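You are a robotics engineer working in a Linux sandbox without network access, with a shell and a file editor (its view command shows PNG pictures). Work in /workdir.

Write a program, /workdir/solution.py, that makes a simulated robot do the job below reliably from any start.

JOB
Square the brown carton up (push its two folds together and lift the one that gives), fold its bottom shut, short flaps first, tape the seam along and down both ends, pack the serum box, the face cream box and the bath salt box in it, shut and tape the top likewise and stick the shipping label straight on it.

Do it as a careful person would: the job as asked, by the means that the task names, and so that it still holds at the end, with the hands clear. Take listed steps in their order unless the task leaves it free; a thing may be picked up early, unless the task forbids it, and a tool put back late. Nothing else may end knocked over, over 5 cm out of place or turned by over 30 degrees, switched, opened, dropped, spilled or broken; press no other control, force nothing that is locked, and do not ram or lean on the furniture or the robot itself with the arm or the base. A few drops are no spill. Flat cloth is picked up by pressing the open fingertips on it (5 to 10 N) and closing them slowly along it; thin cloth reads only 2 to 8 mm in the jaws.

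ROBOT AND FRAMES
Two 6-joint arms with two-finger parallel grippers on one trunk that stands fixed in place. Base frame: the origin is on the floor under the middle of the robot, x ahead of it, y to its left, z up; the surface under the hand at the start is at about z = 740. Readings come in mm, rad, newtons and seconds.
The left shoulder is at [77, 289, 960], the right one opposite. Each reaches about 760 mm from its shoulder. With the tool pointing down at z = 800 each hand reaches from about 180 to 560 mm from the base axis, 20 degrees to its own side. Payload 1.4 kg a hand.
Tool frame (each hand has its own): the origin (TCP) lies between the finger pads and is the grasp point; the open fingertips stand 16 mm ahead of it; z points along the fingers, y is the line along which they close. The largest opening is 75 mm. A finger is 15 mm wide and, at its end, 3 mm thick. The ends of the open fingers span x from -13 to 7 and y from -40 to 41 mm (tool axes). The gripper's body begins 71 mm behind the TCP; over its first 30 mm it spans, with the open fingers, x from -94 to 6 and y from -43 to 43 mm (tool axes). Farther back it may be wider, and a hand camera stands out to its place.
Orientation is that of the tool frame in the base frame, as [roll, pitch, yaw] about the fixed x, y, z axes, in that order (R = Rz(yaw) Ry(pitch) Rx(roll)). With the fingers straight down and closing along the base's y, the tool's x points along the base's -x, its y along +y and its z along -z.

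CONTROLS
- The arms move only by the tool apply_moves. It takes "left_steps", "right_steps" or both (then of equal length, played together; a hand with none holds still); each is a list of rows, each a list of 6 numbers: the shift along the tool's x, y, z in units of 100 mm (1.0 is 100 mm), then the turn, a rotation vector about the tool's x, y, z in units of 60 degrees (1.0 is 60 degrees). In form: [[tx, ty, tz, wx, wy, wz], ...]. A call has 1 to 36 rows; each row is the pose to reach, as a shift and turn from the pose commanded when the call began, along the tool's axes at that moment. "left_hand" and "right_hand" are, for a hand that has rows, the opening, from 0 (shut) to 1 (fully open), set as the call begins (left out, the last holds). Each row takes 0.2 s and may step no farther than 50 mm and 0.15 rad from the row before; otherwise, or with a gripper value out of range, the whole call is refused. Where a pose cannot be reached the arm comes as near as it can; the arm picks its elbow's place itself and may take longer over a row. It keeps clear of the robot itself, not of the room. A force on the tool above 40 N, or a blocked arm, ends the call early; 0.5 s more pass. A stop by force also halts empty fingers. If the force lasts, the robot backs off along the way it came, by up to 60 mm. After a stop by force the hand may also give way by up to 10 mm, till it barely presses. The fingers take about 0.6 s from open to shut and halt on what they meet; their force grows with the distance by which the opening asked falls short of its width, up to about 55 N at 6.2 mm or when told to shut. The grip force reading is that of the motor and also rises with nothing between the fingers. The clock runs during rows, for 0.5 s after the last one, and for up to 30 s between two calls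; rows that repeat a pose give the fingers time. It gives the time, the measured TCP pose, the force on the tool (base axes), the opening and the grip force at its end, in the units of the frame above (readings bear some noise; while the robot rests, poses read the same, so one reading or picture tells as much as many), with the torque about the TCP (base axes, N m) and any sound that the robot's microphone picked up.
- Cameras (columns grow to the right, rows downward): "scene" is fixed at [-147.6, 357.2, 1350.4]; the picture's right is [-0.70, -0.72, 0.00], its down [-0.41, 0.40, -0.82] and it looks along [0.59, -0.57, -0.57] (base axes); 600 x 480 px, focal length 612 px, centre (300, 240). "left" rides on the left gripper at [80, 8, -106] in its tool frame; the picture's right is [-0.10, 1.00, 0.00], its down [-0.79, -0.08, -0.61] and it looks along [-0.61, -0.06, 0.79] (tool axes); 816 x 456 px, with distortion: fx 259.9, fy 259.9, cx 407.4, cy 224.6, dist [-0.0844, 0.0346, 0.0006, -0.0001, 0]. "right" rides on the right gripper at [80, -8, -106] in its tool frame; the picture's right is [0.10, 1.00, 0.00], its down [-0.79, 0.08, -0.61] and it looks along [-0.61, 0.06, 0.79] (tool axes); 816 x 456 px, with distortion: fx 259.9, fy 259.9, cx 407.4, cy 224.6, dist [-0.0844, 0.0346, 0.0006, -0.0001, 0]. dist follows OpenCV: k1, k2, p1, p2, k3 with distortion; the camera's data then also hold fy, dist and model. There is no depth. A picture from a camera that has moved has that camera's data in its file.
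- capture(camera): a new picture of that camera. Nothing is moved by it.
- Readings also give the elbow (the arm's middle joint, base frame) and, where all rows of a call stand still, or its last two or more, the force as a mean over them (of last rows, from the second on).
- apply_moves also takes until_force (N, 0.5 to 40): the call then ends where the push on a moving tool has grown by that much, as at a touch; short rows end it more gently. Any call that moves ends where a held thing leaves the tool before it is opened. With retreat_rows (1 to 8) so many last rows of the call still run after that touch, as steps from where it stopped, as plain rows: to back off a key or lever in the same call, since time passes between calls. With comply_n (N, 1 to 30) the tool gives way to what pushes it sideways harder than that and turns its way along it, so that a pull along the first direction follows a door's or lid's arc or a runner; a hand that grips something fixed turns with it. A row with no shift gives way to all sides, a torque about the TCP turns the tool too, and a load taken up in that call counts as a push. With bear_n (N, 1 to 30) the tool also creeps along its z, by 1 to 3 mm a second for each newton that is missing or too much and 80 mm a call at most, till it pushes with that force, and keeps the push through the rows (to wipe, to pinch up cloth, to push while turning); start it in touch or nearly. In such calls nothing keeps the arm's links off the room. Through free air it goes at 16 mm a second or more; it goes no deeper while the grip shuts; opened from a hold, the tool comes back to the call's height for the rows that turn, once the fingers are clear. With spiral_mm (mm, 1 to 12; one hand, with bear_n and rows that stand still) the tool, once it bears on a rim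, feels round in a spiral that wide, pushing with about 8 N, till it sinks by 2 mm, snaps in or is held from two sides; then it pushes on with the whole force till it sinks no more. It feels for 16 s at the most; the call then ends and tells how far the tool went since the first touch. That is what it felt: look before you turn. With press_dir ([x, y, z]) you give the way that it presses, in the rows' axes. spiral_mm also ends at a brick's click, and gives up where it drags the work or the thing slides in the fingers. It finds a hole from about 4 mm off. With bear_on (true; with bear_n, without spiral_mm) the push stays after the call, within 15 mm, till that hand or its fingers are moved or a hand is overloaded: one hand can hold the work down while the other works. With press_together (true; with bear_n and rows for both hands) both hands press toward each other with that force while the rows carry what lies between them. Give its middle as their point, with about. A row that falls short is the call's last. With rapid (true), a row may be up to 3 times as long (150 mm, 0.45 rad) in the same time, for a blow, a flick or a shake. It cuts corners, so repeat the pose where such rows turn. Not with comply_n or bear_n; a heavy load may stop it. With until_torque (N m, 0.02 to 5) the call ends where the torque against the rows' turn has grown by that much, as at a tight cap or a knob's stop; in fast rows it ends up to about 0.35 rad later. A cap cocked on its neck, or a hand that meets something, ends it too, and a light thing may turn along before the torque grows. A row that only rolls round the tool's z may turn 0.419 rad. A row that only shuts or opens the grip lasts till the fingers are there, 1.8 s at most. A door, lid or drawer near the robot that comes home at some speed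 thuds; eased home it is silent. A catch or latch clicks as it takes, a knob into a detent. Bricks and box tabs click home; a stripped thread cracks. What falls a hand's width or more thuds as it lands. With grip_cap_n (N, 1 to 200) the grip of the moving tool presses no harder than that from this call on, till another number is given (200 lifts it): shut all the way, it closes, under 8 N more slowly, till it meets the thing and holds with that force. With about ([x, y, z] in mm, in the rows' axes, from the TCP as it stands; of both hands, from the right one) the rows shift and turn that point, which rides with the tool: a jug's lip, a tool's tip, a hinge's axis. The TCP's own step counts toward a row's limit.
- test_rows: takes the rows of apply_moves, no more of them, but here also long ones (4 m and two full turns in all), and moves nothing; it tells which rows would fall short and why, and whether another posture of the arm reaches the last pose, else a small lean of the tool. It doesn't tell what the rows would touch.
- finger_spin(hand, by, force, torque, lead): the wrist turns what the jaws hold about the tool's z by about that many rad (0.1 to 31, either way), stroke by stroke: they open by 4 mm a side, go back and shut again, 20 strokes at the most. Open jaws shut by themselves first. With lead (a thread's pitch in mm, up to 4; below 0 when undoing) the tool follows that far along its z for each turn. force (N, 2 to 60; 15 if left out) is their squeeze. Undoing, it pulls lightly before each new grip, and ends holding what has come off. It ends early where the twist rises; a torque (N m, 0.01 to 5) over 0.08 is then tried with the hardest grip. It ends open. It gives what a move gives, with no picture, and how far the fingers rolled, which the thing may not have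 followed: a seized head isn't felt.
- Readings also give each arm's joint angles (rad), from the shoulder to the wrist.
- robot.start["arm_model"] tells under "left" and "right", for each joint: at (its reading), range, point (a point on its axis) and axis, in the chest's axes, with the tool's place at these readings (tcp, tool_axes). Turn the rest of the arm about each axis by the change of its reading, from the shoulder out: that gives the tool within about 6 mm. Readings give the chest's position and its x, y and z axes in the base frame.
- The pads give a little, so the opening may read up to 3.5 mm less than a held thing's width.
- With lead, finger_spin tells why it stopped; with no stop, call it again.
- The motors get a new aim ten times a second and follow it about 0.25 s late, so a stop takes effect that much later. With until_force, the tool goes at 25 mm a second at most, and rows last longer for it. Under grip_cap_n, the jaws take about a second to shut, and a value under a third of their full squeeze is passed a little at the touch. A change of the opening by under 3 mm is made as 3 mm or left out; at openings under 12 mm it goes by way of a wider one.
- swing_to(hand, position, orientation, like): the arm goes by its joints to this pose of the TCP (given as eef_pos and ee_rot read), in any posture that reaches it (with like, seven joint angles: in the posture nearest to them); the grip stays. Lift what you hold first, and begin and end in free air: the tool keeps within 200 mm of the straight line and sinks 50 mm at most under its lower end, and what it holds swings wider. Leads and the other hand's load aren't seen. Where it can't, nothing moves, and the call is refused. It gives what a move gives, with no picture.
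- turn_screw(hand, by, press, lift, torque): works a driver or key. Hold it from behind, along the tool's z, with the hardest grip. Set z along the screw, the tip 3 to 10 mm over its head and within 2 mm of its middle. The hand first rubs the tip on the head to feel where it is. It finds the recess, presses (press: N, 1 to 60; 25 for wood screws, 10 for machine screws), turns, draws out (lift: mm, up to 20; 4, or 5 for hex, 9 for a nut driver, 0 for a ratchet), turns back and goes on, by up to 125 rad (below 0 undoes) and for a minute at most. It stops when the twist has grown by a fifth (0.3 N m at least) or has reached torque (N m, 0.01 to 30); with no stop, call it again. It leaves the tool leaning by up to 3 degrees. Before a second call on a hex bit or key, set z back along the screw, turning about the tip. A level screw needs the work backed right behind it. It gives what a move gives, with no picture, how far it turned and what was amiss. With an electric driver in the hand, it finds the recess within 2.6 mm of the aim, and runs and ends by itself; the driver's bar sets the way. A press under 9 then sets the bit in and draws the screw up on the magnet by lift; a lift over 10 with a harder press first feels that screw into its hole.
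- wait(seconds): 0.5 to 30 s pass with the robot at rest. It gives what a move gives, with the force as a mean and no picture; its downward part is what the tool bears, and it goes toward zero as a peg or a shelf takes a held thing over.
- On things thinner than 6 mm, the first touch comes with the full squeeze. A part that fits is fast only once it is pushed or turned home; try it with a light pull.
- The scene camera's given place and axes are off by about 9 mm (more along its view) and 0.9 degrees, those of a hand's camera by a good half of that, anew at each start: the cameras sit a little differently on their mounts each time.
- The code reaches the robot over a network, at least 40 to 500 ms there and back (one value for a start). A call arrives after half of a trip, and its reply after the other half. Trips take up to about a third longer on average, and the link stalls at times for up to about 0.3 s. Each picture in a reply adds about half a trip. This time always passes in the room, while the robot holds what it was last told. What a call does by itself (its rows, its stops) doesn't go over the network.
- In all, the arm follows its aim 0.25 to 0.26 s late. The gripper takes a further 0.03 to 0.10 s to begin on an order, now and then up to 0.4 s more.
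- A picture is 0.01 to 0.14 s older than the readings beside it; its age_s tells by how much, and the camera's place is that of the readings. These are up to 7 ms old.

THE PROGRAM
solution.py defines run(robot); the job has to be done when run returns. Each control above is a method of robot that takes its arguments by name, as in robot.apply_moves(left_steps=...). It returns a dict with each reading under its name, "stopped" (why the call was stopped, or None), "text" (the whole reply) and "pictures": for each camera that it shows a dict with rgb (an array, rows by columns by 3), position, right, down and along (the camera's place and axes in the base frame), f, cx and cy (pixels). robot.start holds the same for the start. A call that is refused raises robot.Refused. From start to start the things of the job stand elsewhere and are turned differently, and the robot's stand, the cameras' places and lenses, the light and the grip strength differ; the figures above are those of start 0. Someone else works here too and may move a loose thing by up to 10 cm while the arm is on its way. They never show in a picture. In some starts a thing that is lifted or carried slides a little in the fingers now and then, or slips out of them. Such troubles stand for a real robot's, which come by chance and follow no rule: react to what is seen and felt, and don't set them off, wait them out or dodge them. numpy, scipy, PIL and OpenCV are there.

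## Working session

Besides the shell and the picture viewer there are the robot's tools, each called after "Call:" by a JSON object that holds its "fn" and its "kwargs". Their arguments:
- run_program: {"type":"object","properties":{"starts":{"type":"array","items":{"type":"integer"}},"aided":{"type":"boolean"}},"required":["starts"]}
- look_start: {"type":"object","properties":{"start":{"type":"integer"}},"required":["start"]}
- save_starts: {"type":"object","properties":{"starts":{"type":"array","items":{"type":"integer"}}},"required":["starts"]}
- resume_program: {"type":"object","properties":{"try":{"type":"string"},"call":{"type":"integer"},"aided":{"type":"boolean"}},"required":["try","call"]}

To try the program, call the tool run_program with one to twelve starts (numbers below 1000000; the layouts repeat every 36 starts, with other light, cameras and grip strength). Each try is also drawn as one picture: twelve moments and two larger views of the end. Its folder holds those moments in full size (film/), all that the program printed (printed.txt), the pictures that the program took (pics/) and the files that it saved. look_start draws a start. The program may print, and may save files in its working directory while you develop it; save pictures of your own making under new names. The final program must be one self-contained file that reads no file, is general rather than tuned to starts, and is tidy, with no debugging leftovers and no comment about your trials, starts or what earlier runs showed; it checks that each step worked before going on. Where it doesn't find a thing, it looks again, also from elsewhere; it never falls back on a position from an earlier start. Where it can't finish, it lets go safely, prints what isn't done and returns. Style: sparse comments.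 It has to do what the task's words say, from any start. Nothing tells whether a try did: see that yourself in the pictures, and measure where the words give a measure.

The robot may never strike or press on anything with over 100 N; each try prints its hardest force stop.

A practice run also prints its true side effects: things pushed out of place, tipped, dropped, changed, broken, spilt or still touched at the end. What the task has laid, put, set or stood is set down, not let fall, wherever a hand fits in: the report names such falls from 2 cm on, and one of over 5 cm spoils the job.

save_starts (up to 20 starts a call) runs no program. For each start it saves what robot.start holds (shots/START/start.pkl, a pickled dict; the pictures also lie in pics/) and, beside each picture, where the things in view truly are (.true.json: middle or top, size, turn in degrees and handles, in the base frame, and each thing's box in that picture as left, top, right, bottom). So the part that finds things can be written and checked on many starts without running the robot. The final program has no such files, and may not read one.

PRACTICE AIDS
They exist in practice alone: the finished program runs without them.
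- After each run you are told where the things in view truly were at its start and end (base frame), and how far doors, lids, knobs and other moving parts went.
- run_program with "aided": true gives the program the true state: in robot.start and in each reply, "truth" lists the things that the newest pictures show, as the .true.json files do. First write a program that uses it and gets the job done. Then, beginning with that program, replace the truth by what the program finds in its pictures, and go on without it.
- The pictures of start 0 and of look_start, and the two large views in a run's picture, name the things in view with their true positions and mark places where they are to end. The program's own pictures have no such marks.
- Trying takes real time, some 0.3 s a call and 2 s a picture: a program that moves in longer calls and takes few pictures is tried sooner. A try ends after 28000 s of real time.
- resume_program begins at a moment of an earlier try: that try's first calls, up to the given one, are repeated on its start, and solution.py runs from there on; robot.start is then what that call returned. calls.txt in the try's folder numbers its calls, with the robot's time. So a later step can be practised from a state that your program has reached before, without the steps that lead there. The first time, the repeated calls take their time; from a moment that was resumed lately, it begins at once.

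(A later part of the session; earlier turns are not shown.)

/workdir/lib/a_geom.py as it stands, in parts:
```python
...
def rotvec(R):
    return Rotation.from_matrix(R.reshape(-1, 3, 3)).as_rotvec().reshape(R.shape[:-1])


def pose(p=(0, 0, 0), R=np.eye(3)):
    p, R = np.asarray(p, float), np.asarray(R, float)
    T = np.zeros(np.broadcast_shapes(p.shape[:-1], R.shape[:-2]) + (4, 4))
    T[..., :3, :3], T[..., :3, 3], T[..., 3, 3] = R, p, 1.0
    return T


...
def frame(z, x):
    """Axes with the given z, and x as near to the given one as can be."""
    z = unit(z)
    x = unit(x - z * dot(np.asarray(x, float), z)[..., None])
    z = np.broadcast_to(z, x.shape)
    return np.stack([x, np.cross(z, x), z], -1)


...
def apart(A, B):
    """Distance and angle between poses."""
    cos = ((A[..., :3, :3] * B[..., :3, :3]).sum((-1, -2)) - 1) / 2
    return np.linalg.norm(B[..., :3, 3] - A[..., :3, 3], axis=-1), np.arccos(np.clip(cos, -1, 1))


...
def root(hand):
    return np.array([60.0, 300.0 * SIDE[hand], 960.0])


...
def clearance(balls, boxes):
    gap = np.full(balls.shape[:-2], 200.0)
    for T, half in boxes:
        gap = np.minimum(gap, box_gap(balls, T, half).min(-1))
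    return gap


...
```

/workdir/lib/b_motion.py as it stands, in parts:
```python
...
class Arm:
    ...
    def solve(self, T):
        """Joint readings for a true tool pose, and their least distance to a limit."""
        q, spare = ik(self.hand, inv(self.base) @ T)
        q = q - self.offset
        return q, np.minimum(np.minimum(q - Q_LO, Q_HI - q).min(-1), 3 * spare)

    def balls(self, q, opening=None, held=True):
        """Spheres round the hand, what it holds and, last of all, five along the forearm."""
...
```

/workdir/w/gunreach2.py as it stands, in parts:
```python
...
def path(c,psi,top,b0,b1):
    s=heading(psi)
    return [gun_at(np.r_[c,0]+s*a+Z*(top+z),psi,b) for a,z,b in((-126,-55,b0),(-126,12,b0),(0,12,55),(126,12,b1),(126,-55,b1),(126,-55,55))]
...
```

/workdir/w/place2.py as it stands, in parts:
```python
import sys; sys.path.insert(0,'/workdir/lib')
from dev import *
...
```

```bash
cd /workdir; cat src/cam0.py w/sfm.py w/ba.py w/cal19.py w/lay.py
```

```text
from base import *
FOCAL, CX, CY = 259.9, 407.4, 224.6
DIST = np.array([-0.0844, 0.0346, 0.0006, -0.0001, 0.0])
K = np.array([[FOCAL, 0, CX], [0, FOCAL, CY], [0, 0, 1.0]])

def mount(hand):
    s = SIDE[hand]
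    z = unit([-0.6092, -0.0597 * s, 0.7908]); x = unit([-0.0975 * s, 0.9952, 0.0])
    x = unit(x - z * (x @ z))
    return pose([79.5, 7.7 * s, -106.0], np.column_stack([x, np.cross(z, x), z]))

def cam_pose(p):
    R = np.column_stack([p['right'], p['down'], p['along']])
    u, _, v = np.linalg.svd(R)
    return pose(p['position'], u @ v)

def distort(n):
    x, y = n[..., 0], n[..., 1]
    r2 = np.minimum(x * x + y * y, 9.0)
    k = 1 + DIST[0] * r2 + DIST[1] * r2 * r2
    return np.stack([(x * k + 2 * DIST[2] * x * y + DIST[3] * (r2 + 2 * x * x)) * FOCAL + CX, (y * k + DIST[2] * (r2 + 2 * y * y) + 2 * DIST[3] * x * y) * FOCAL + CY], -1)

def project(C, P):
    v = (np.asarray(P, float) - C[:3, 3]) @ C[:3, :3]
    z = np.maximum(v[..., 2:], 1e-3)
    return distort(v[..., :2] / z)

def undist(uv):
    uv = np.asarray(uv, float).reshape(-1, 1, 2)
    return cv2.undistortPointsIter(uv, K, DIST, None, None, (3, 30, 1e-7)).reshape(-1, 2)

def rays(C, uv):
    n = undist(uv)
    return np.c_[n, np.ones(len(n))] @ C[:3, :3].T

def on_plane(C, uv, z):
    d = rays(C, uv)
    return C[:3, 3] + d * ((z - C[2, 3]) / d[:, 2:])

def ortho(img, C, z, x0, x1, y0, y1, res=1.0):
    """Top view: up is +x, left is +y."""
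    xs, ys = np.arange(x1, x0, -res), np.arange(y1, y0, -res)
    P = np.stack([*np.meshgrid(xs, ys, indexing='ij'), np.full((len(xs), len(ys)), z)], -1)
    uv = project(C, P).astype(np.float32)
    return cv2.remap(img, uv[..., 0], uv[..., 1], cv2.INTER_CUBIC)
import sys; sys.path.insert(0,'/workdir/src')
from cam0 import *
import pickle
from scipy.optimize import least_squares
from scipy.sparse import lil_matrix
log=pickle.load(open(sys.argv[1]+'/log.pkl','rb'))
V=[]
for e in log:
    if e['name']=='capture' and e['kw']['camera']!='scene':
        h=e['kw']['camera'];p=e['r']['pictures'][h]
        V.append(dict(h=h,img=p['rgb'],C=cam_pose(p),q=e['q'][h],T=e['read'][h],n=e['n']))
sift=cv2.SIFT_create(contrastThreshold=0.012,edgeThreshold=12)
for h in HANDS:
    st=np.array([v['img'] for v in V if v['h']==h])
    m=(np.percentile(st.max(-1),90,axis=0)<105).astype(np.uint8)
    m=cv2.dilate(cv2.morphologyEx(m,cv2.MORPH_CLOSE,np.ones((9,9))),np.ones((15,15)))
    cv2.imwrite(f'/workdir/w/mask_{h}.png',m*255)
    for v in V:
        if v['h']!=h: continue
        g=cv2.cvtColor(v['img'],cv2.COLOR_RGB2GRAY)
        kp,de=sift.detectAndCompute(g,(1-m)*255)
        v['uv']=np.array([k.pt for k in kp]); de=np.sqrt(de/de.sum(1,keepdims=True)); v['de']=de; v['n2']=undist(v['uv'])
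print([len(v['uv']) for v in V])
bf=cv2.BFMatcher()
pairs=[]
for i in range(len(V)):
    for j in range(i):
        a,b=V[i],V[j]
        m=[x for x,y in bf.knnMatch(a['de'],b['de'],k=2) if x.distance<0.75*y.distance]
        if len(m)<15: continue
        ia=np.array([x.queryIdx for x in m]);ib=np.array([x.trainIdx for x in m])
        E,inl=cv2.findEssentialMat(a['n2'][ia],b['n2'][ib],np.eye(3),cv2.RANSAC,0.999,1.0/260)
        if inl is None or inl.sum()<15: continue
        inl=inl.ravel()>0
        pairs.append((i,j,ia[inl],ib[inl]))
print(len(pairs),np.bincount([p[0] for p in pairs]+[p[1] for p in pairs],[len(p[2]) for p in pairs]*2).astype(int))
pickle.dump((V,pairs),open('/workdir/w/sfm.pkl','wb'))
import sys; sys.path.insert(0,'/workdir/src')
from cam0 import *
import pickle, scipy.sparse as sp
from scipy.sparse.csgraph import connected_components
from scipy.sparse.linalg import spsolve
V,pairs=pickle.load(open('/workdir/w/sfm.pkl','rb'))
off=np.cumsum([0]+[len(v['uv']) for v in V])
# drop pairs at odds with the prior
I=[];J=[]
for i,j,ia,ib in pairs:
    a,b=V[i],V[j]
    da=np.c_[a['n2'][ia],np.ones(len(ia))]@a['C'][:3,:3].T; db=np.c_[b['n2'][ib],np.ones(len(ia))]@b['C'][:3,:3].T
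    da/=np.linalg.norm(da,axis=1,keepdims=True); db/=np.linalg.norm(db,axis=1,keepdims=True)
    t=b['C'][:3,3]-a['C'][:3,3]; n=np.cross(da,db); e=np.abs(n@t)/np.linalg.norm(t)
    k=e<0.15
    I+=list(off[i]+ia[k]);J+=list(off[j]+ib[k])
nc,lab=connected_components(sp.coo_matrix((np.ones(len(I)),(I,J)),shape=(off[-1],)*2),directed=False)
cam=np.repeat(np.arange(len(V)),np.diff(off)); N=np.vstack([v['n2'] for v in V])
cnt=np.bincount(lab); keep=np.where(cnt[lab]>=3)[0]
_,pid=np.unique(lab[keep],return_inverse=True); cid=cam[keep]; obs=N[keep]
Cs=np.array([v['C'] for v in V]); C0=Cs.copy()
def tri():
    d=np.einsum('nij,nj->ni',Cs[cid,:3,:3],np.c_[obs,np.ones(len(obs))]); d/=np.linalg.norm(d,axis=1,keepdims=True)
    A=np.eye(3)-d[:,:,None]*d[:,None,:]; b=np.einsum('nij,nj->ni',A,Cs[cid,:3,3])
    AA=np.zeros((pid.max()+1,3,3));bb=np.zeros((pid.max()+1,3)); np.add.at(AA,pid,A);np.add.at(bb,pid,b)
    return np.linalg.solve(AA+1e-4*np.eye(3),(bb+1e-4*np.array([600,-100,760]))[...,None])[...,0]
P=tri()
def skew(v):
    S=np.zeros(v.shape[:-1]+(3,3));S[...,0,1]=-v[...,2];S[...,0,2]=v[...,1];S[...,1,2]=-v[...,0];return S-np.swapaxes(S,-1,-2)
for it,c in enumerate([20,20,10,10,5,5,3,3,2,2,1,1,1,1,.7,.7,.7,.7,.7,.7]):
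    R=Cs[cid,:3,:3]; w=P[pid]-Cs[cid,:3,3]; v=np.einsum('nji,nj->ni',R,w); bad=v[:,2]<30; v[bad,2]=30
    r=(v[:,:2]/v[:,2:]-obs)*260; e=np.linalg.norm(r,axis=1); W=np.sqrt(1/(1+(e/c)**2)**2*(~bad))
    D=np.zeros((len(v),2,3));D[:,0,0]=D[:,1,1]=260/v[:,2];D[:,:,2]=-260*v[:,:2]/v[:,2:]**2
    JP=D@np.swapaxes(R,1,2); JC=np.concatenate([-JP,JP@skew(w)],2)
    n=len(v); rows=np.arange(2*n).reshape(n,2,1)
    Jm=sp.coo_matrix(((JC*W[:,None,None]).ravel(),(np.broadcast_to(rows,JC.shape).ravel(),np.broadcast_to(cid[:,None,None]*6+np.arange(6),JC.shape).ravel())),shape=(2*n,6*len(V)))
    Jp=sp.coo_matrix(((JP*W[:,None,None]).ravel(),(np.broadcast_to(rows,JP.shape).ravel(),np.broadcast_to(pid[:,None,None]*3+np.arange(3),JP.shape).ravel())),shape=(2*n,3*len(P)))
    Jf=sp.hstack([Jm,Jp]).tocsr(); lam=np.r_[np.tile([1/20**2]*3+[1/.1**2]*3,len(V)),np.full(3*len(P),1e-4)]
    pr=np.r_[np.array([np.r_[a[:3,3]-b[:3,3],rotvec(a[:3,:3]@b[:3,:3].T)] for a,b in zip(Cs,C0)]).ravel(),np.zeros(3*len(P))]
    H=(Jf.T@Jf+sp.diags(lam)).tocsc()
    dx=spsolve(H,-(Jf.T@(r*W[:,None]).ravel()+lam*pr))
    for k in range(len(V)):
        Cs[k,:3,3]+=dx[6*k:6*k+3]; Cs[k,:3,:3]=Rotation.from_rotvec(dx[6*k+3:6*k+6]).as_matrix()@Cs[k,:3,:3]
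    P+=dx[6*len(V):].reshape(-1,3)
print('med',np.median(e),(e<1.5).mean(),len(e))
ninl=np.bincount(cid[e<1.5],minlength=len(V)); print(ninl)
pickle.dump((Cs,ninl,P,pid,cid,obs,e),open('/workdir/w/ba.pkl','wb'))
import sys; sys.path.insert(0,'/workdir/src'); sys.path.insert(0,'/workdir/w')
from cam0 import *
import pickle
def vec(x): return pose(x[:3],Rotation.from_rotvec(np.radians(x[3:6])).as_matrix())
_x={h:pickle.load(open(f'/workdir/w/fit_{h}.pkl','rb')) for h in HANDS}
OFF={h:np.radians(_x[h][:6]) for h in HANDS}
MNT={h:mount(h)@vec(_x[h][6:12]) for h in HANDS}
BASE={h:pose([60,300*SIDE[h],890])@vec(_x[h][24:30]*[1,1,1,1,1,0])@inv(pose([60,300*SIDE[h],890])) for h in HANDS}
def toolq(h,q): return BASE[h]@fk(h,q+OFF[h])
def camq(h,q): return toolq(h,q)@MNT[h]
def grid(o,x0,x1,y0,y1,res,step=20):
    for x in range(int(np.ceil(x0/step))*step,x1,step):
        r=int((x1-x)/res); cv2.line(o,(0,r),(8,r),(255,0,0)); cv2.putText(o,str(x),(10,r+4),0,0.4,(255,0,0))
        for y in range(int(np.ceil(y0/step))*step,y1,step): cv2.circle(o,(int((y1-y)/res),r),1,(0,255,0),-1)
    for y in range(int(np.ceil(y0/step))*step,y1,step):
        c=int((y1-y)/res); cv2.line(o,(c,0),(c,8),(255,0,0)); cv2.putText(o,str(y),(c-8,20),0,0.4,(255,0,0))
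    return o
if __name__=='__main__':
    from mont import mont
    V,pairs=pickle.load(open('/workdir/w/sfm.pkl','rb'))
    G=pose([435,-466,0],rot(Z,4)); ims=[]
    for i,z in((22,794),(26,794),(27,794),(26,742)):
        v=V[i];C=inv(G)@camq(v['h'],v['q'])
        o=ortho(v['img'][...,::-1],C,z,-170,170,-80,80,0.35)
        ims.append(grid((255*(o/255.)**0.7).astype(np.uint8),-170,170,-80,80,.35))
    mont(ims,4,'/workdir/w/b.png')
import json,numpy as np,cv2,sys
sys.path.insert(0,'/workdir/src')
from base import *
def things(s):
    T={}
    for c in ['scene','left','right']:
        for t in json.load(open(f'/workdir/shots/{s}/pics/000_{c}.true.json'))['things']:
            T[t['name']]=t
    return T
def flat(T):
    if 'brown carton' in T:
        t=T['brown carton']; return np.array(t['centre'][:2]),t['yaw']
    if 'brown carton back wall' in T:
        t=T['brown carton back wall']; a=np.array(t['axis']); v=-a; yaw=np.degrees(np.arctan2(v[1],v[0]))-90
        return np.array(t['centre'][:2])-150*heading(yaw)[:2],yaw
    return None,None
if __name__=='__main__':
    tiles=[];names={}
    k=0.19
    for s in range(36):
        T=things(s)
        im=np.full((int(750*k),int(1400*k),3),255,np.uint8)
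        def px(P): P=np.asarray(P,float); return np.stack([(600-P[...,1])*k,(850-P[...,0])*k],-1).astype(np.int32)
        def rect(c,yaw,a0,a1,b0,b1,col,th=1):
            u=heading(yaw)[:2];v=heading(yaw+90)[:2]
            P=px([c+a*u+b*v for a,b in((a0,b0),(a1,b0),(a1,b1),(a0,b1))])
            cv2.fillPoly(im,[P],col) if th<0 else cv2.polylines(im,[P],True,col,th)
        for y in range(-600,601,300): cv2.line(im,tuple(px([100,y])),tuple(px([850,y])),(225,225,225) if y else (150,150,150))
        for x in range(200,801,200): cv2.line(im,tuple(px([x,-800])),tuple(px([x,600])),(225,225,225))
        c,yaw=flat(T)
        if c is not None:
            rect(c,yaw,-110,260,-126,126,(90,140,190),-1); rect(c,yaw,-110,110,-126,-50,(50,90,140),-1)
        for n,t in T.items():
            names[n]=names.get(n,0)+1
            if 'carton' in n and 'leaflet' not in n or 'size' not in t or 'centre' not in t: continue
            col={'serum box':(160,160,0),'face cream box':(200,100,255),'bath salt box':(0,200,230),'red tape gun':(0,0,255),'label feeder':(0,0,0),'shipping label':(0,160,0)}.get(n,(130,130,130))
            a,b=t['size'][:2]; rect(np.array(t['centre'][:2]),t['yaw'],-a/2,a/2,-b/2,b/2,col,-1 if 'box' in n else 1)
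        cv2.putText(im,str(s),(2,14),0,0.5,(0,0,0)); cv2.rectangle(im,(0,0),im.shape[1::-1],(0,0,0)); tiles.append(im)
    cv2.imwrite('/workdir/w/a.png',np.vstack([np.hstack(tiles[i:i+6]) for i in range(0,36,6)]))
    print({n:v for n,v in names.items() if 'flap' not in n})
```

```bash
cd /workdir; python w/lay.py; cat w/fiterr3.py; cat w/edges0.py w/edgefit0.py; cat w/mont.py w/last.sh w/zoom.py
```

```text
{'serum box': 36, 'brown carton inside': 36, 'face cream box': 36, 'bath salt box': 36, 'shipping label': 36, 'brown carton back wall': 35, 'brown carton left wall': 36, 'label feeder': 10, 'pink pyjama shorts': 1, 'brown carton': 33, 'red tape gun': 7, 'brown carton right wall': 14, 'face oil bottle': 8, 'wrapped face soap': 3}
exec(open('/workdir/w/fiterr2.py').read().split('for mode in')[0])
for mode in range(4):
  for h in HANDS:
    idx=[i for i in TC if V[i]['h']==h]; tq={i:torque(h,V[i]['q']) for i in idx}
    B=pose([60,300*SIDE[h],890])
    def res(y,show=False):
        out=[]
        for i in idx:
            v=V[i]
            Cm=B@vec(y[24:30]*[1,1,1,mode!=1,mode!=1,0])@inv(B)@fk(h,v['q']+np.radians(y[:6]+(mode>1)*y[12:18]*tq[i]+(mode>2)*y[18:24]*np.tanh(tq[i]/.05)))@mount(h)@vec(y[6:12]);C=TC[i]
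            out.append(np.r_[(C[:3,3]-Cm[:3,3]),np.degrees(rotvec(C[:3,:3]@Cm[:3,:3].T))*4])
        out=np.array(out)
        if show: return out/[1,1,1,4,4,4]
        return np.r_[out.ravel(),y*([.3]*6+[.2]*3+[2]*3+[1]*12+[.05]*3+[.5]*3)]
    s=least_squares(res,np.zeros(30),loss='soft_l1',f_scale=3)
    r=res(s.x,True)
    print(mode,h,s.x[:6],s.x[6:12],s.x[12:18],s.x[18:24],s.x[24:],'\n   rms',np.sqrt((r**2).mean(0)))
    if mode==0: pickle.dump(s.x,open(f'/workdir/w/fit_{h}.pkl','wb'))
import sys; sys.path.insert(0,'/workdir/src')
from cam0 import *
import pickle
def box_segs(c,size,yaw,cam):
    T=pose(c,rot(Z,yaw)); h=np.array(size)/2; cl=put(inv(T),cam); S=[]
    for a in range(3):
        b,d=(a+1)%3,(a+2)%3
        for sb in(-1,1):
            for sd in(-1,1):
                if sb*cl[b]>h[b] or sd*cl[d]>h[d]:
                    p=np.zeros(3);p[b]=sb*h[b];p[d]=sd*h[d];q=p.copy();p[a]=-h[a];q[a]=h[a]
                    if p[2]<0 and q[2]<0: continue
                    S.append(put(T,[p,q]))
    return S
def flat_segs(c,yaw):
    T=pose([c[0],c[1],740],rot(Z,yaw)); S=[]
    zl=lambda u:4.5+ (u+110)/150*6.5
    for s in(-1,1):
        S+= [[[44,s*126,12.5],[256,s*126,12.5]],[[-106,s*122,zl(-106)],[36,s*122,zl(36)]],[[43,s*55,12.5],[43,s*124,12.5]],[[37,s*55,11],[37,s*120,11]],
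            [[257,s*55,12.5],[257,s*124,12.5]],[[-107,s*55,4.5],[-107,s*120,4.5]]]
    S+=[[[260,-50,12.5],[260,50,12.5]],[[-110,-50,4.5],[-110,50,4.5]]]
    return [put(T,s) for s in S]
def draw(img,C,S,col=(0,255,0),sc=1):
    for s in S:
        P=np.linspace(s[0],s[1],12)
        v=(P-C[:3,3])@C[:3,2]
        uv=project(C,P[v>20])
        if len(uv)>1 and np.abs(uv).max()<5000: cv2.polylines(img,[np.round(((uv+.5)*sc-.5)*16).astype(np.int32)],False,col,1,cv2.LINE_AA,4)
if __name__=='__main__':
    V,pairs=pickle.load(open('/workdir/w/sfm.pkl','rb'))
    from mont import mont
    ims=[]
    for v in [V[i] for i in(0,5,10,12,30,40)]:
        im=v['img'][...,::-1].copy(); C=v['C']
        S=flat_segs([385,-148],-75)+box_segs([257,189,759],[110,38,38],96,C[:3,3])+box_segs([382,232,760.5],[56,56,41],-85,C[:3,3])+box_segs([360,64,756],[85,50,32],33,C[:3,3])
        draw(im,C,S); ims.append(im)
    mont(ims,2,'/workdir/w/a.png')
import sys; sys.path.insert(0,'/workdir/src'); sys.path.insert(0,'/workdir/w')
from cal19 import *
from edges0 import *
from scipy.optimize import least_squares
np.set_printoptions(precision=2,suppress=True,linewidth=170)
V,pairs=pickle.load(open('/workdir/w/sfm.pkl','rb'))
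Cs,ninl=pickle.load(open('/workdir/w/ba.pkl','rb'))[:2]
idx=[i for i in range(len(V)) if ninl[i]>60]
masks={h:cv2.imread(f'/workdir/w/mask_{h}.png',0)>0 for h in HANDS}
def match(img,mask,C,P,D,search):
    uv=project(C,P);t=project(C,P+D)-uv;t/=np.linalg.norm(t,axis=1,keepdims=True)+1e-9;n=np.c_[-t[:,1],t[:,0]]
    ok=(uv[:,0]>8)&(uv[:,0]<808)&(uv[:,1]>8)&(uv[:,1]<448)&((P-C[:3,3])@C[:3,2]>30)
    ok[ok]=~mask[uv[ok,1].astype(int),uv[ok,0].astype(int)]
    if not ok.any(): return ok,uv,n,np.zeros(len(P))
    o=np.arange(-search-1,search+2.)
    pr=0
    for a in(-2,0,2):
        g=(uv[:,None]+o[None,:,None]*n[:,None]+a*t[:,None]).astype(np.float32)
        pr=pr+cv2.remap(img,g[...,0],g[...,1],cv2.INTER_LINEAR)/3
    m=np.linalg.norm(pr[:,2:]-pr[:,:-2],axis=2)
    k=np.clip(np.argmax(m*np.exp(-.5*(o[1:-1]/search/1.2)**2),1),1,m.shape[1]-2);r=np.arange(len(P))
    a,b,c=m[r,k-1],m[r,k],m[r,k+1]; s=o[1:-1][k]+np.clip(.5*(a-c)/np.minimum(a-2*b+c,-1e-6),-1,1)
    return ok&(b>6),uv+s[:,None]*n,n,b
def model(x,cam):
    S=flat_segs([385+x[0],-148+x[1]],-75+x[2])+box_segs([257,189,759],[110,38,38],96,cam)+box_segs([382,232,760.5],[56,56,41],-85,cam)+box_segs([360,64,756],[85,50,32],33,cam)
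    P=[];D=[]
    for a,b in S:
        n=max(2,int(np.linalg.norm(b-a)/8)); P+=list(a+(b-a)*((np.arange(n)+.5)/n)[:,None]); D+=[unit(b-a)]*n
    return np.array(P),np.array(D)
def camx(x,i):
    C=Cs[i].copy();C[:3,3]=[400,0,900]+(C[:3,3]-[400,0,900])*(1+x[6]); return vec(x[:6])@C
x=np.r_[pickle.load(open('/workdir/w/fit.pkl','rb'))[:7]]; x[0]+=14
imgs={i:cv2.GaussianBlur(V[i]['img'].astype(np.float32),(0,0),.7) for i in idx}
for search in(14,10,7,5,3,3):
    M=[]
    for i in idx:
        C=camx(x,i);P,D=model([0,0,0],C[:3,3]);ok,uv,n,b=match(imgs[i],masks[V[i]['h']],C,P,D,search)
        M.append((i,P[ok],uv[ok],n[ok]))
    f=lambda x:np.concatenate([((project(camx(x,i),P)-uv)*n).sum(1) for i,P,uv,n in M])
    s=least_squares(f,x,loss='cauchy',f_scale=search/4,x_scale=[1,1,1,.1,.1,.1,.003]);x=s.x
    print(x,x[6],np.median(np.abs(s.fun)),len(s.fun))
pickle.dump({i:camx(x,i) for i in idx},open('/workdir/w/truecams.pkl','wb'))
from mont import mont
ims=[]
for i in(0,5,30,22):
    v=V[i];im=v['img'][...,::-1].copy(); C=camx(x,i)
    S=flat_segs([385,-148],-75)+box_segs([257,189,759],[110,38,38],96,C[:3,3])+box_segs([382,232,760.5],[56,56,41],-85,C[:3,3])+box_segs([360,64,756],[85,50,32],33,C[:3,3])
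    draw(im,C,S); ims.append(im)
mont(ims,2,'/workdir/w/a.png')
import sys, numpy as np, cv2
def mont(files, cols, out, scale=1.0, labels=None):
    ims=[cv2.imread(f) if isinstance(f,str) else f for f in files]
    ims=[cv2.resize(i,None,fx=scale,fy=scale,interpolation=cv2.INTER_AREA if scale<1 else cv2.INTER_CUBIC) for i in ims]
    h=max(i.shape[0] for i in ims); w=max(i.shape[1] for i in ims)
    rows=(len(ims)+cols-1)//cols
    M=np.zeros((rows*h,cols*w,3),np.uint8)
    for k,i in enumerate(ims):
        r,c=divmod(k,cols); M[r*h:r*h+i.shape[0],c*w:c*w+i.shape[1]]=i
        if labels: cv2.putText(M,str(labels[k]),(c*w+4,r*h+18),0,0.6,(0,255,0),2)
    cv2.imwrite(out,M)
if __name__=='__main__':
    out=sys.argv[1]; cols=int(sys.argv[2]); sc=float(sys.argv[3]); fs=sys.argv[4:]
    mont(fs,cols,out,sc,[f.split('/')[-1].split('.')[0] for f in fs])
#!/bin/bash
# montage of the newest run's pictures: last.sh cols scale [count] [pattern]
d=$(ls -d /workdir/runs/* | tail -1); echo $d
python3 /workdir/w/mont.py /workdir/w/a.png $1 $2 $(ls $d/pics/*${4}.png | grep -v '/000_' | tail -${3:-12})
"""zoom.py cols pattern x0 y0 x1 y1 scale [count]: crops of the newest run's pictures, hand pictures turned upright"""
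import sys,glob,cv2,numpy as np
d=sorted(glob.glob('/workdir/runs/*'))[-1]; cols=int(sys.argv[1]); x0,y0,x1,y1=map(int,sys.argv[3:7]); k=float(sys.argv[7])
F=[f for f in sorted(glob.glob(d+'/pics/*'+sys.argv[2]+'*.png'),key=lambda f:int(f.split('/')[-1].split('_')[0])) if '/000_' not in f][-int(sys.argv[8]) if len(sys.argv)>8 else 0:]
T=[]
for f in F:
    im=cv2.imread(f)[y0:y1,x0:x1]
    if 'scene' not in f: im=im[::-1,::-1]
    im=cv2.resize(im,None,fx=k,fy=k,interpolation=cv2.INTER_CUBIC); cv2.putText(im,f.split('/')[-1][:-4],(3,14),0,.5,(0,255,0)); T.append(im)
while len(T)%cols: T.append(0*T[0])
cv2.imwrite('/workdir/w/a.png',np.vstack([np.hstack(T[i:i+cols]) for i in range(0,len(T),cols)]))
```

View /workdir/w/a.png

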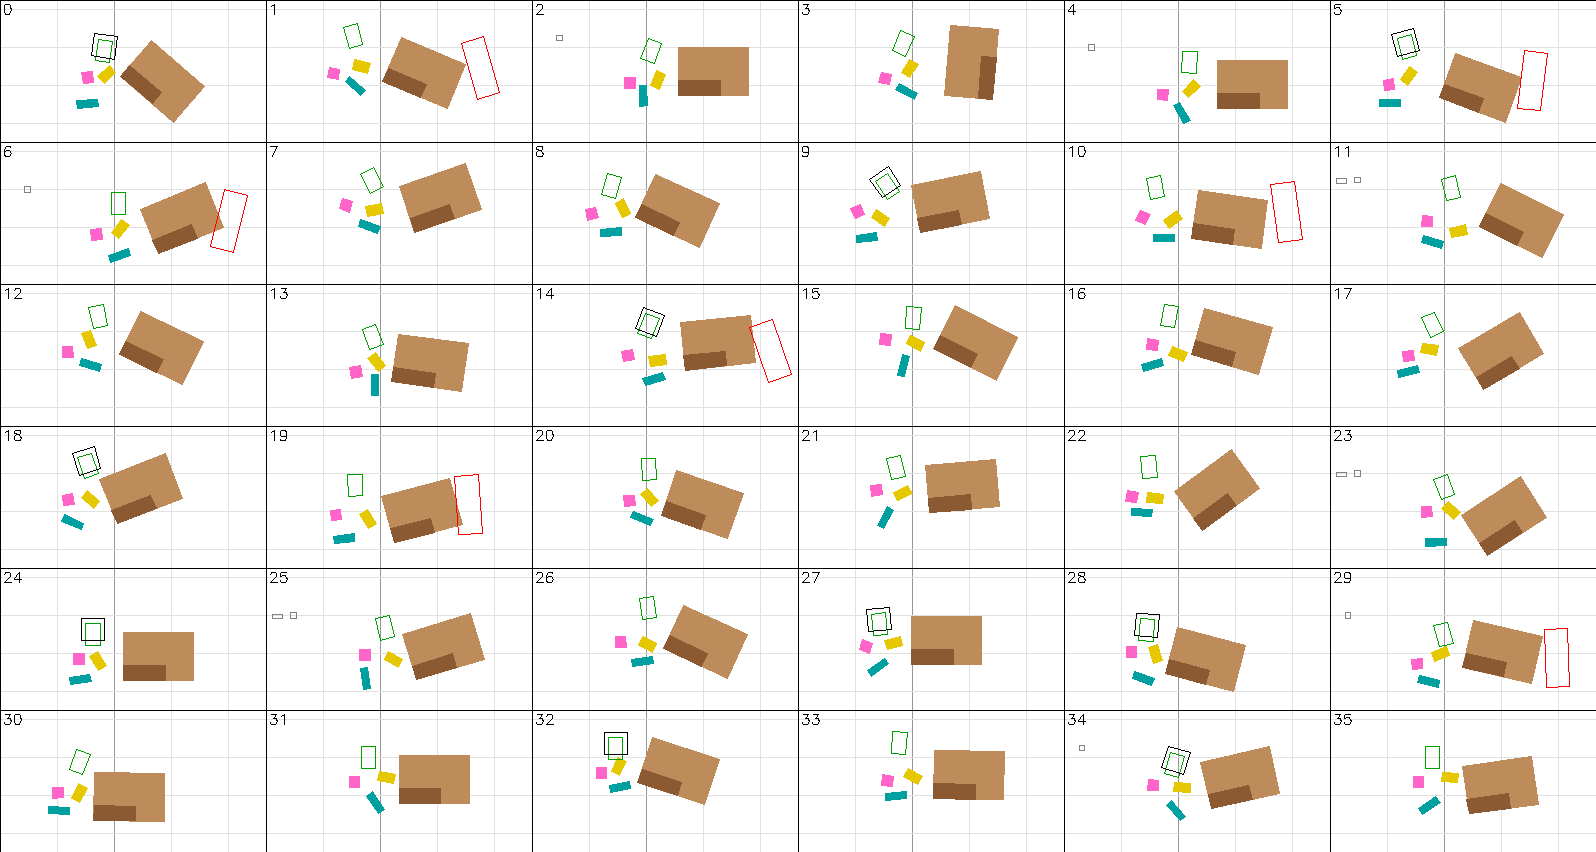

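View /workdir/start0/pics/000_scene.png

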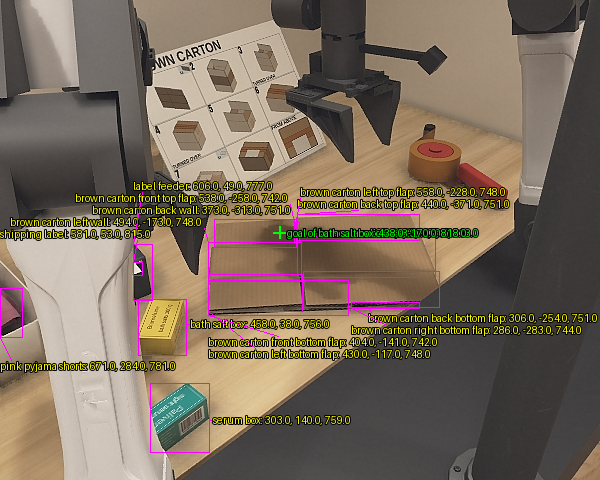

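```bash
cd /workdir; python w/mont.py w/a.png 6 0.44 $(for s in $(seq 0 35); do echo shots/$s/pics/000_scene.png; done); python w/mont.py w/b.png 3 0.65 $(for s in 0 4 11 17 23 30; do echo shots/$s/pics/000_left.png shots/$s/pics/000_right.png; done)
```

```text
(no output)
```

View /workdir/w/a.png

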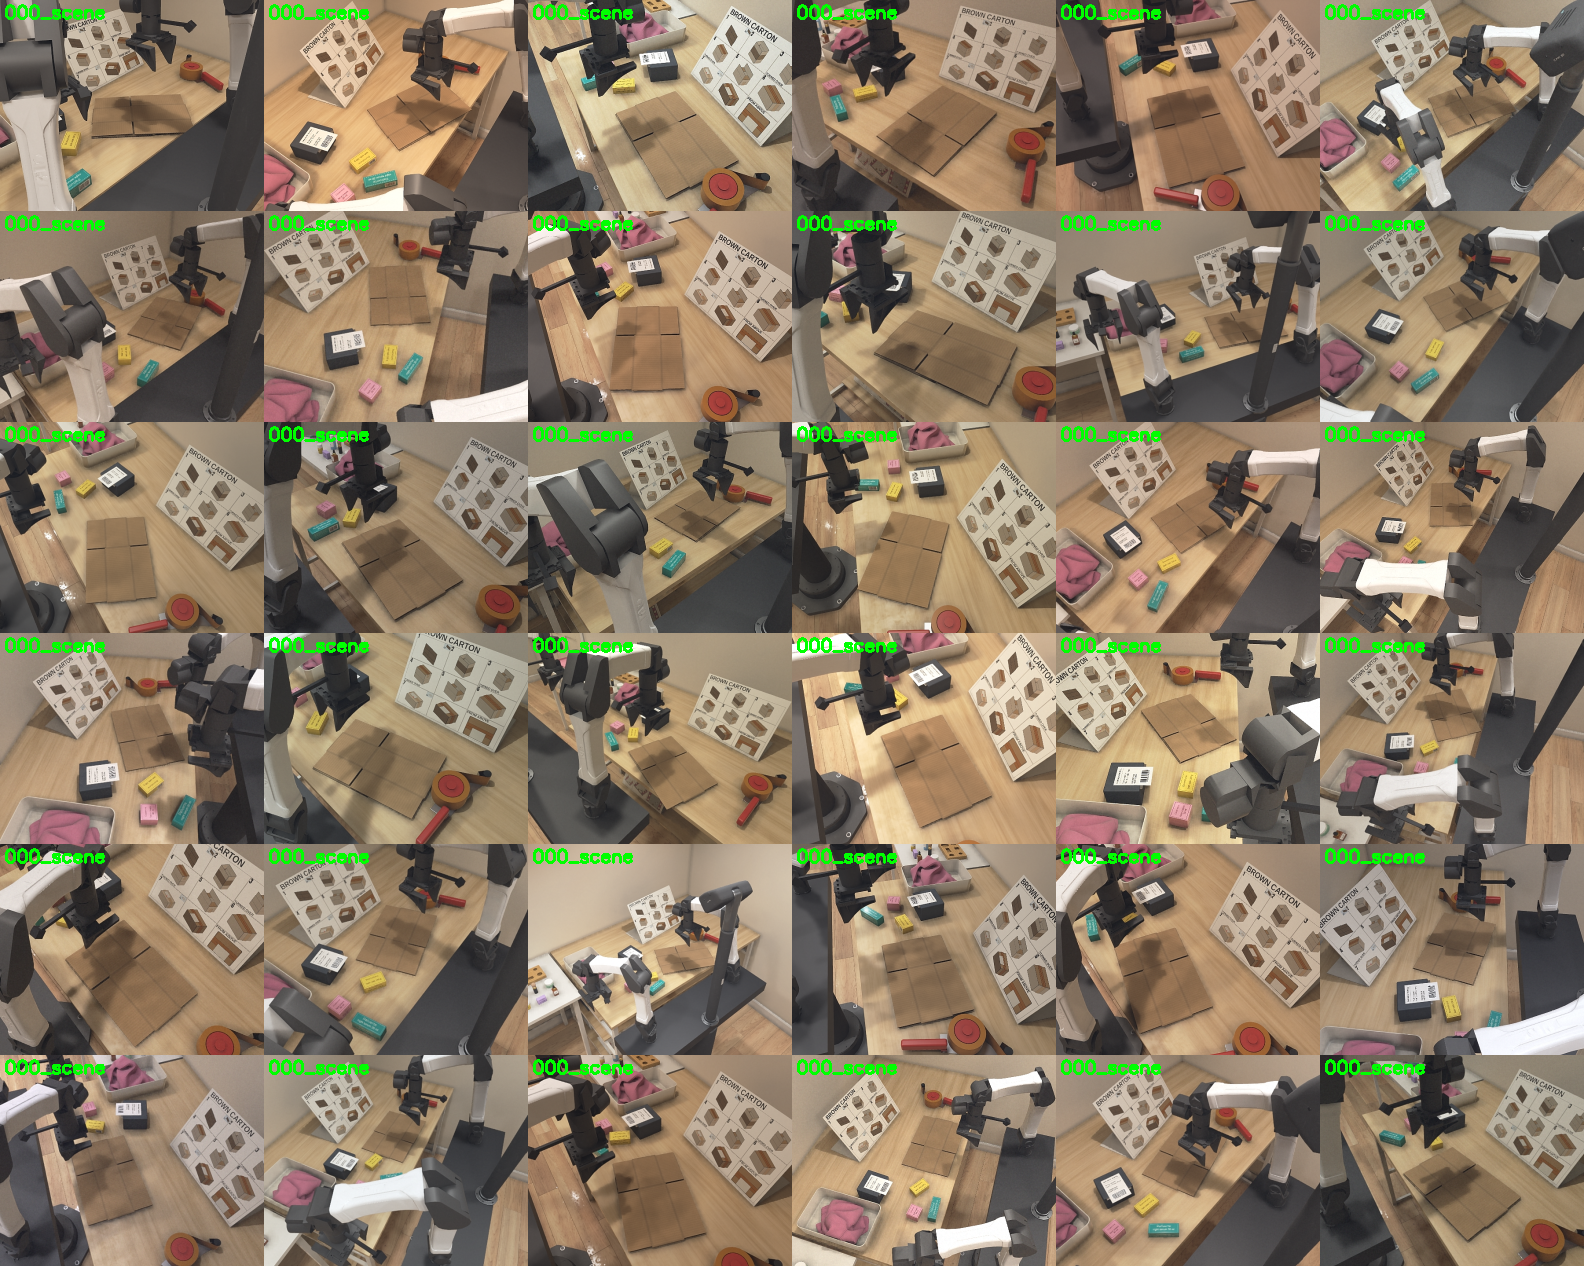

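View /workdir/w/b.png

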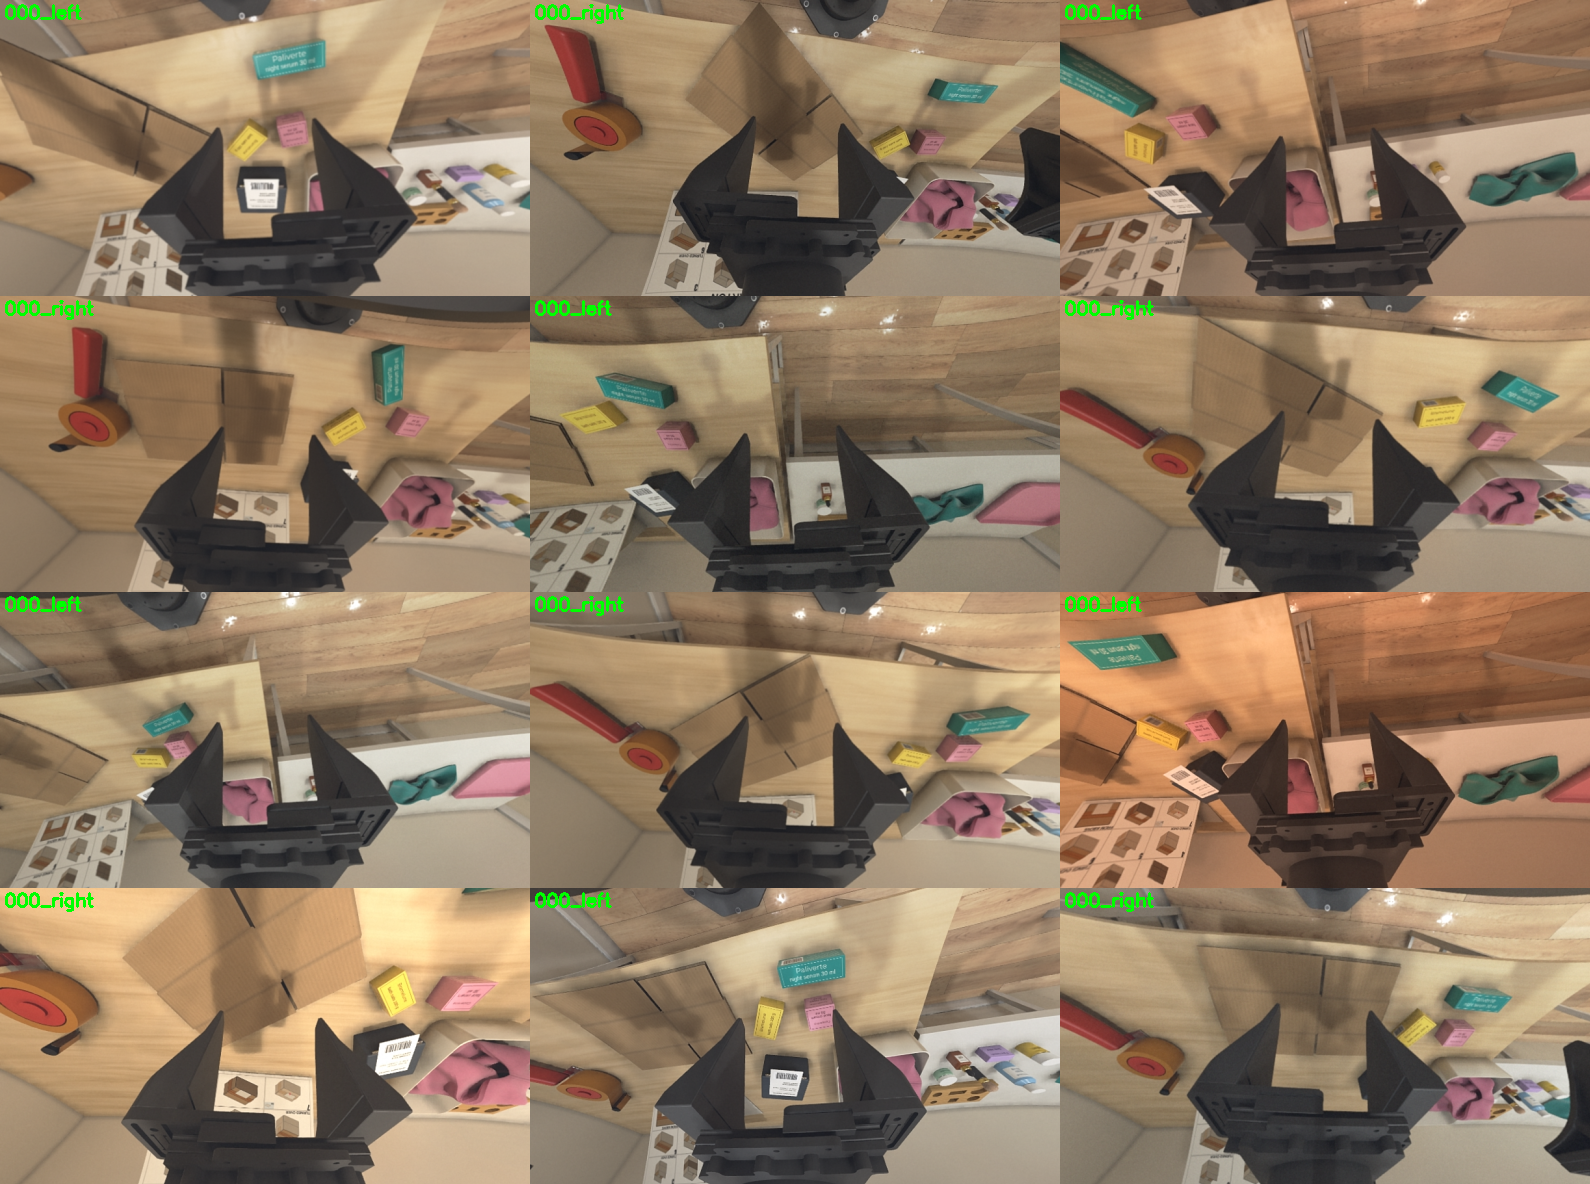

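```bash
cd /workdir
cat > w/design.py <<'E'
import sys; sys.path.insert(0,'/workdir/lib')
from g_pack import *
np.set_printoptions(precision=2,suppress=True,linewidth=170)
def mount(hand):
    s = SIDE[hand]
    return pose([79.5, 7.7 * s, -106.0], frame([-0.6092, -0.0597 * s, 0.7908], [-0.0975 * s, 0.9952, 0.0]))
h='right'; arm=Arm(h); rng=np.random.default_rng(0)
def vec(x): return pose(x[:3],Rotation.from_rotvec(x[3:6]).as_matrix())
def model(th,Q,cam):
    B=pose(root(h))@vec(th[6:12])@inv(pose(root(h))); T=B@fk(h,Q+th[:6])
    if cam:
        T=T@mount(h)@vec(th[12:18]); T[:,:3,3]=[500,-100,760]+(T[:,:3,3]-[500,-100,760])*(1+th[18])
    else: T[:,:3,3]=[500,-100,760]+(T[:,:3,3]-[500,-100,760])*(1+th[18])
    return T
def jac(Q,cam):
    T0=model(np.zeros(19),Q,cam); J=[]
    for i in range(19):
        e=np.zeros(19); e[i]=1e-5; T=model(e,Q,cam)
        J.append(np.c_[T[:,:3,3]-T0[:,:3,3],rotvec(T[:,:3,:3]@np.swapaxes(T0[:,:3,:3],1,2))]/1e-5)
    return np.stack(J,-1)
sig=np.r_[[.035]*6,[30]*3,[.03]*3,[5]*3,[.01]*3,.05]
Q=rng.uniform(Q_LO+.15,Q_HI-.15,(1500000,6)); Q[:,0]=rng.uniform(-1,1.2,len(Q))
T=fk(h,Q); p=T[:,:3,3]
W=Q[(p[:,2]>750)&(p[:,2]<950)&(np.hypot(p[:,0]-420,p[:,1]+150)<220)&(T[:,2,2]<-.4)&(Q[:,2]>.4)][:400]
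C=T@mount(h); g=T[:,:3,:3]@GAZE; d=(750-C[:,2,3])/g[:,2]; hit=C[:,:3,3]+d[:,None]*g
ok=(g[:,2]<-.55)&(d>200)&(d<480)&(hit[:,0]>340)&(hit[:,0]<650)&(hit[:,1]>-480)&(hit[:,1]<0)&(Q[:,2]>.6)
Q=Q[ok]; B=arm.balls(Q,75)
ok=((B[...,2]-B[...,3]).min(1)>870)&((B[...,0]+B[...,3]).max(1)<590)&((B[...,1]+B[...,3]).max(1)<-35)&((B[...,1]-B[...,3]).min(1)>-600)&(clearance(B[:,:-3],TRUNK)>50)
Q=Q[ok]; print(len(Q),len(W))
P=lambda p,pitch,yaw: arm.solve(pose(p,rot(Z,yaw)@rot(Y,-pitch)@frame(-Z,-X)))[0]
fixed=np.array([P([330,-400,1000],5,0),P([370,-130,1000],12,0),P([440,-280,1020],22,0)])
print(fixed,np.minimum(fixed-Q_LO,Q_HI-fixed).min(1))
w=1/np.r_[[1.0]*3,[.003]*3]
JQ=jac(Q,1)*w[:,None]; JW=jac(W,0)*np.r_[1,1,1,60,60,60][:,None]; M=np.einsum('nij,nik->jk',JW,JW)/len(W)
IQ=np.einsum('nij,nik->njk',JQ,JQ); JF=jac(fixed,1)*w[:,None]; I0=np.diag(1/sig**2)+np.einsum('nij,nik->jk',JF,JF)
for n in (4,5,6,7):
    S=list(rng.integers(len(Q),size=n))
    for it in range(3):
        for k in range(n):
            I=I0+sum(IQ[s] for j,s in enumerate(S) if j!=k); c=np.einsum('njk,kj->n',np.linalg.inv(I+IQ),M); S[k]=c.argmin()
    print(n,np.sqrt(c.min()))
    if n==6: best=np.r_[fixed,Q[S]]
def L(o):
    T=fk(h,best[list(o)]); mm,rad=apart(T[1:],T[:-1]); return np.maximum(mm/45,rad/.135).sum()
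o=min(([0]+list(p)+[2,1] for p in itertools.permutations(range(3,9))),key=L); print(L(o))
V=best[o]; T=fk(h,V); C=T@mount(h)
print(np.degrees(V).round().astype(int).tolist())
for t,c in zip(T,C): print(t[:3,3].round(),t[:3,2],'cam',c[:3,3].round(),t[:3,:3]@GAZE)
E
python w/design.py
```

```text
5136 400
[[-0.32  0.15  1.58  1.34  1.54 -0.32]
 [ 0.49  0.3   1.39  1.27  1.67  0.48]
 [ 0.06  0.24  1.4   1.12  1.59  0.05]] [0.2  0.26 0.42]
4 1.6678914769781994
5 1.5042314356833166
6 1.413574953880438
7 1.333084383956619
73.1089102038313
[[-18, 8, 90, 77, 88, -18], [48, -7, 147, 45, 145, -54], [15, 44, 69, 69, 125, -108], [19, 2, 125, 33, 59, -100], [-53, 3, 141, 49, 27, 103], [5, 43, 74, 64, 55, 109], [27, -7, 155, -26, 88, 99], [3, 14, 80, 64, 91, 3], [28, 17, 79, 73, 96, 28]]
[ 330. -400. 1000.] [ 0.09 -0.   -1.  ] cam [ 242. -408. 1099.] [ 0.38 -0.   -0.92]
[ 278. -290.  934.] [ 0.58 -0.58 -0.58] cam [ 222. -282. 1055.] [ 0.55 -0.34 -0.76]
[ 534. -305.  918.] [ 0.11 -0.56 -0.82] cam [ 571. -295. 1045.] [-0.06 -0.33 -0.94]
[ 376. -143.  903.] [ 0.12  0.58 -0.81] cam [ 417. -257.  959.] [-0.07  0.76 -0.64]
[ 320. -364.  948.] [ 0.64  0.62 -0.45] cam [ 297. -429. 1062.] [ 0.43  0.61 -0.67]
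[ 505. -132.  907.] [-0.06  0.57 -0.82] cam [ 525. -126. 1039.] [-0.13  0.3  -0.94]
[369. -87. 925.] [ 0.73  0.42 -0.53] cam [255. -60. 988.] [ 0.82  0.13 -0.56]
[ 440. -280. 1020.] [ 0.37  0.   -0.93] cam [ 327. -288. 1089.] [ 0.64  0.   -0.77]
[ 370. -130. 1000.] [ 0.21 -0.   -0.98] cam [ 270. -138. 1087.] [ 0.49 -0.   -0.87]
```

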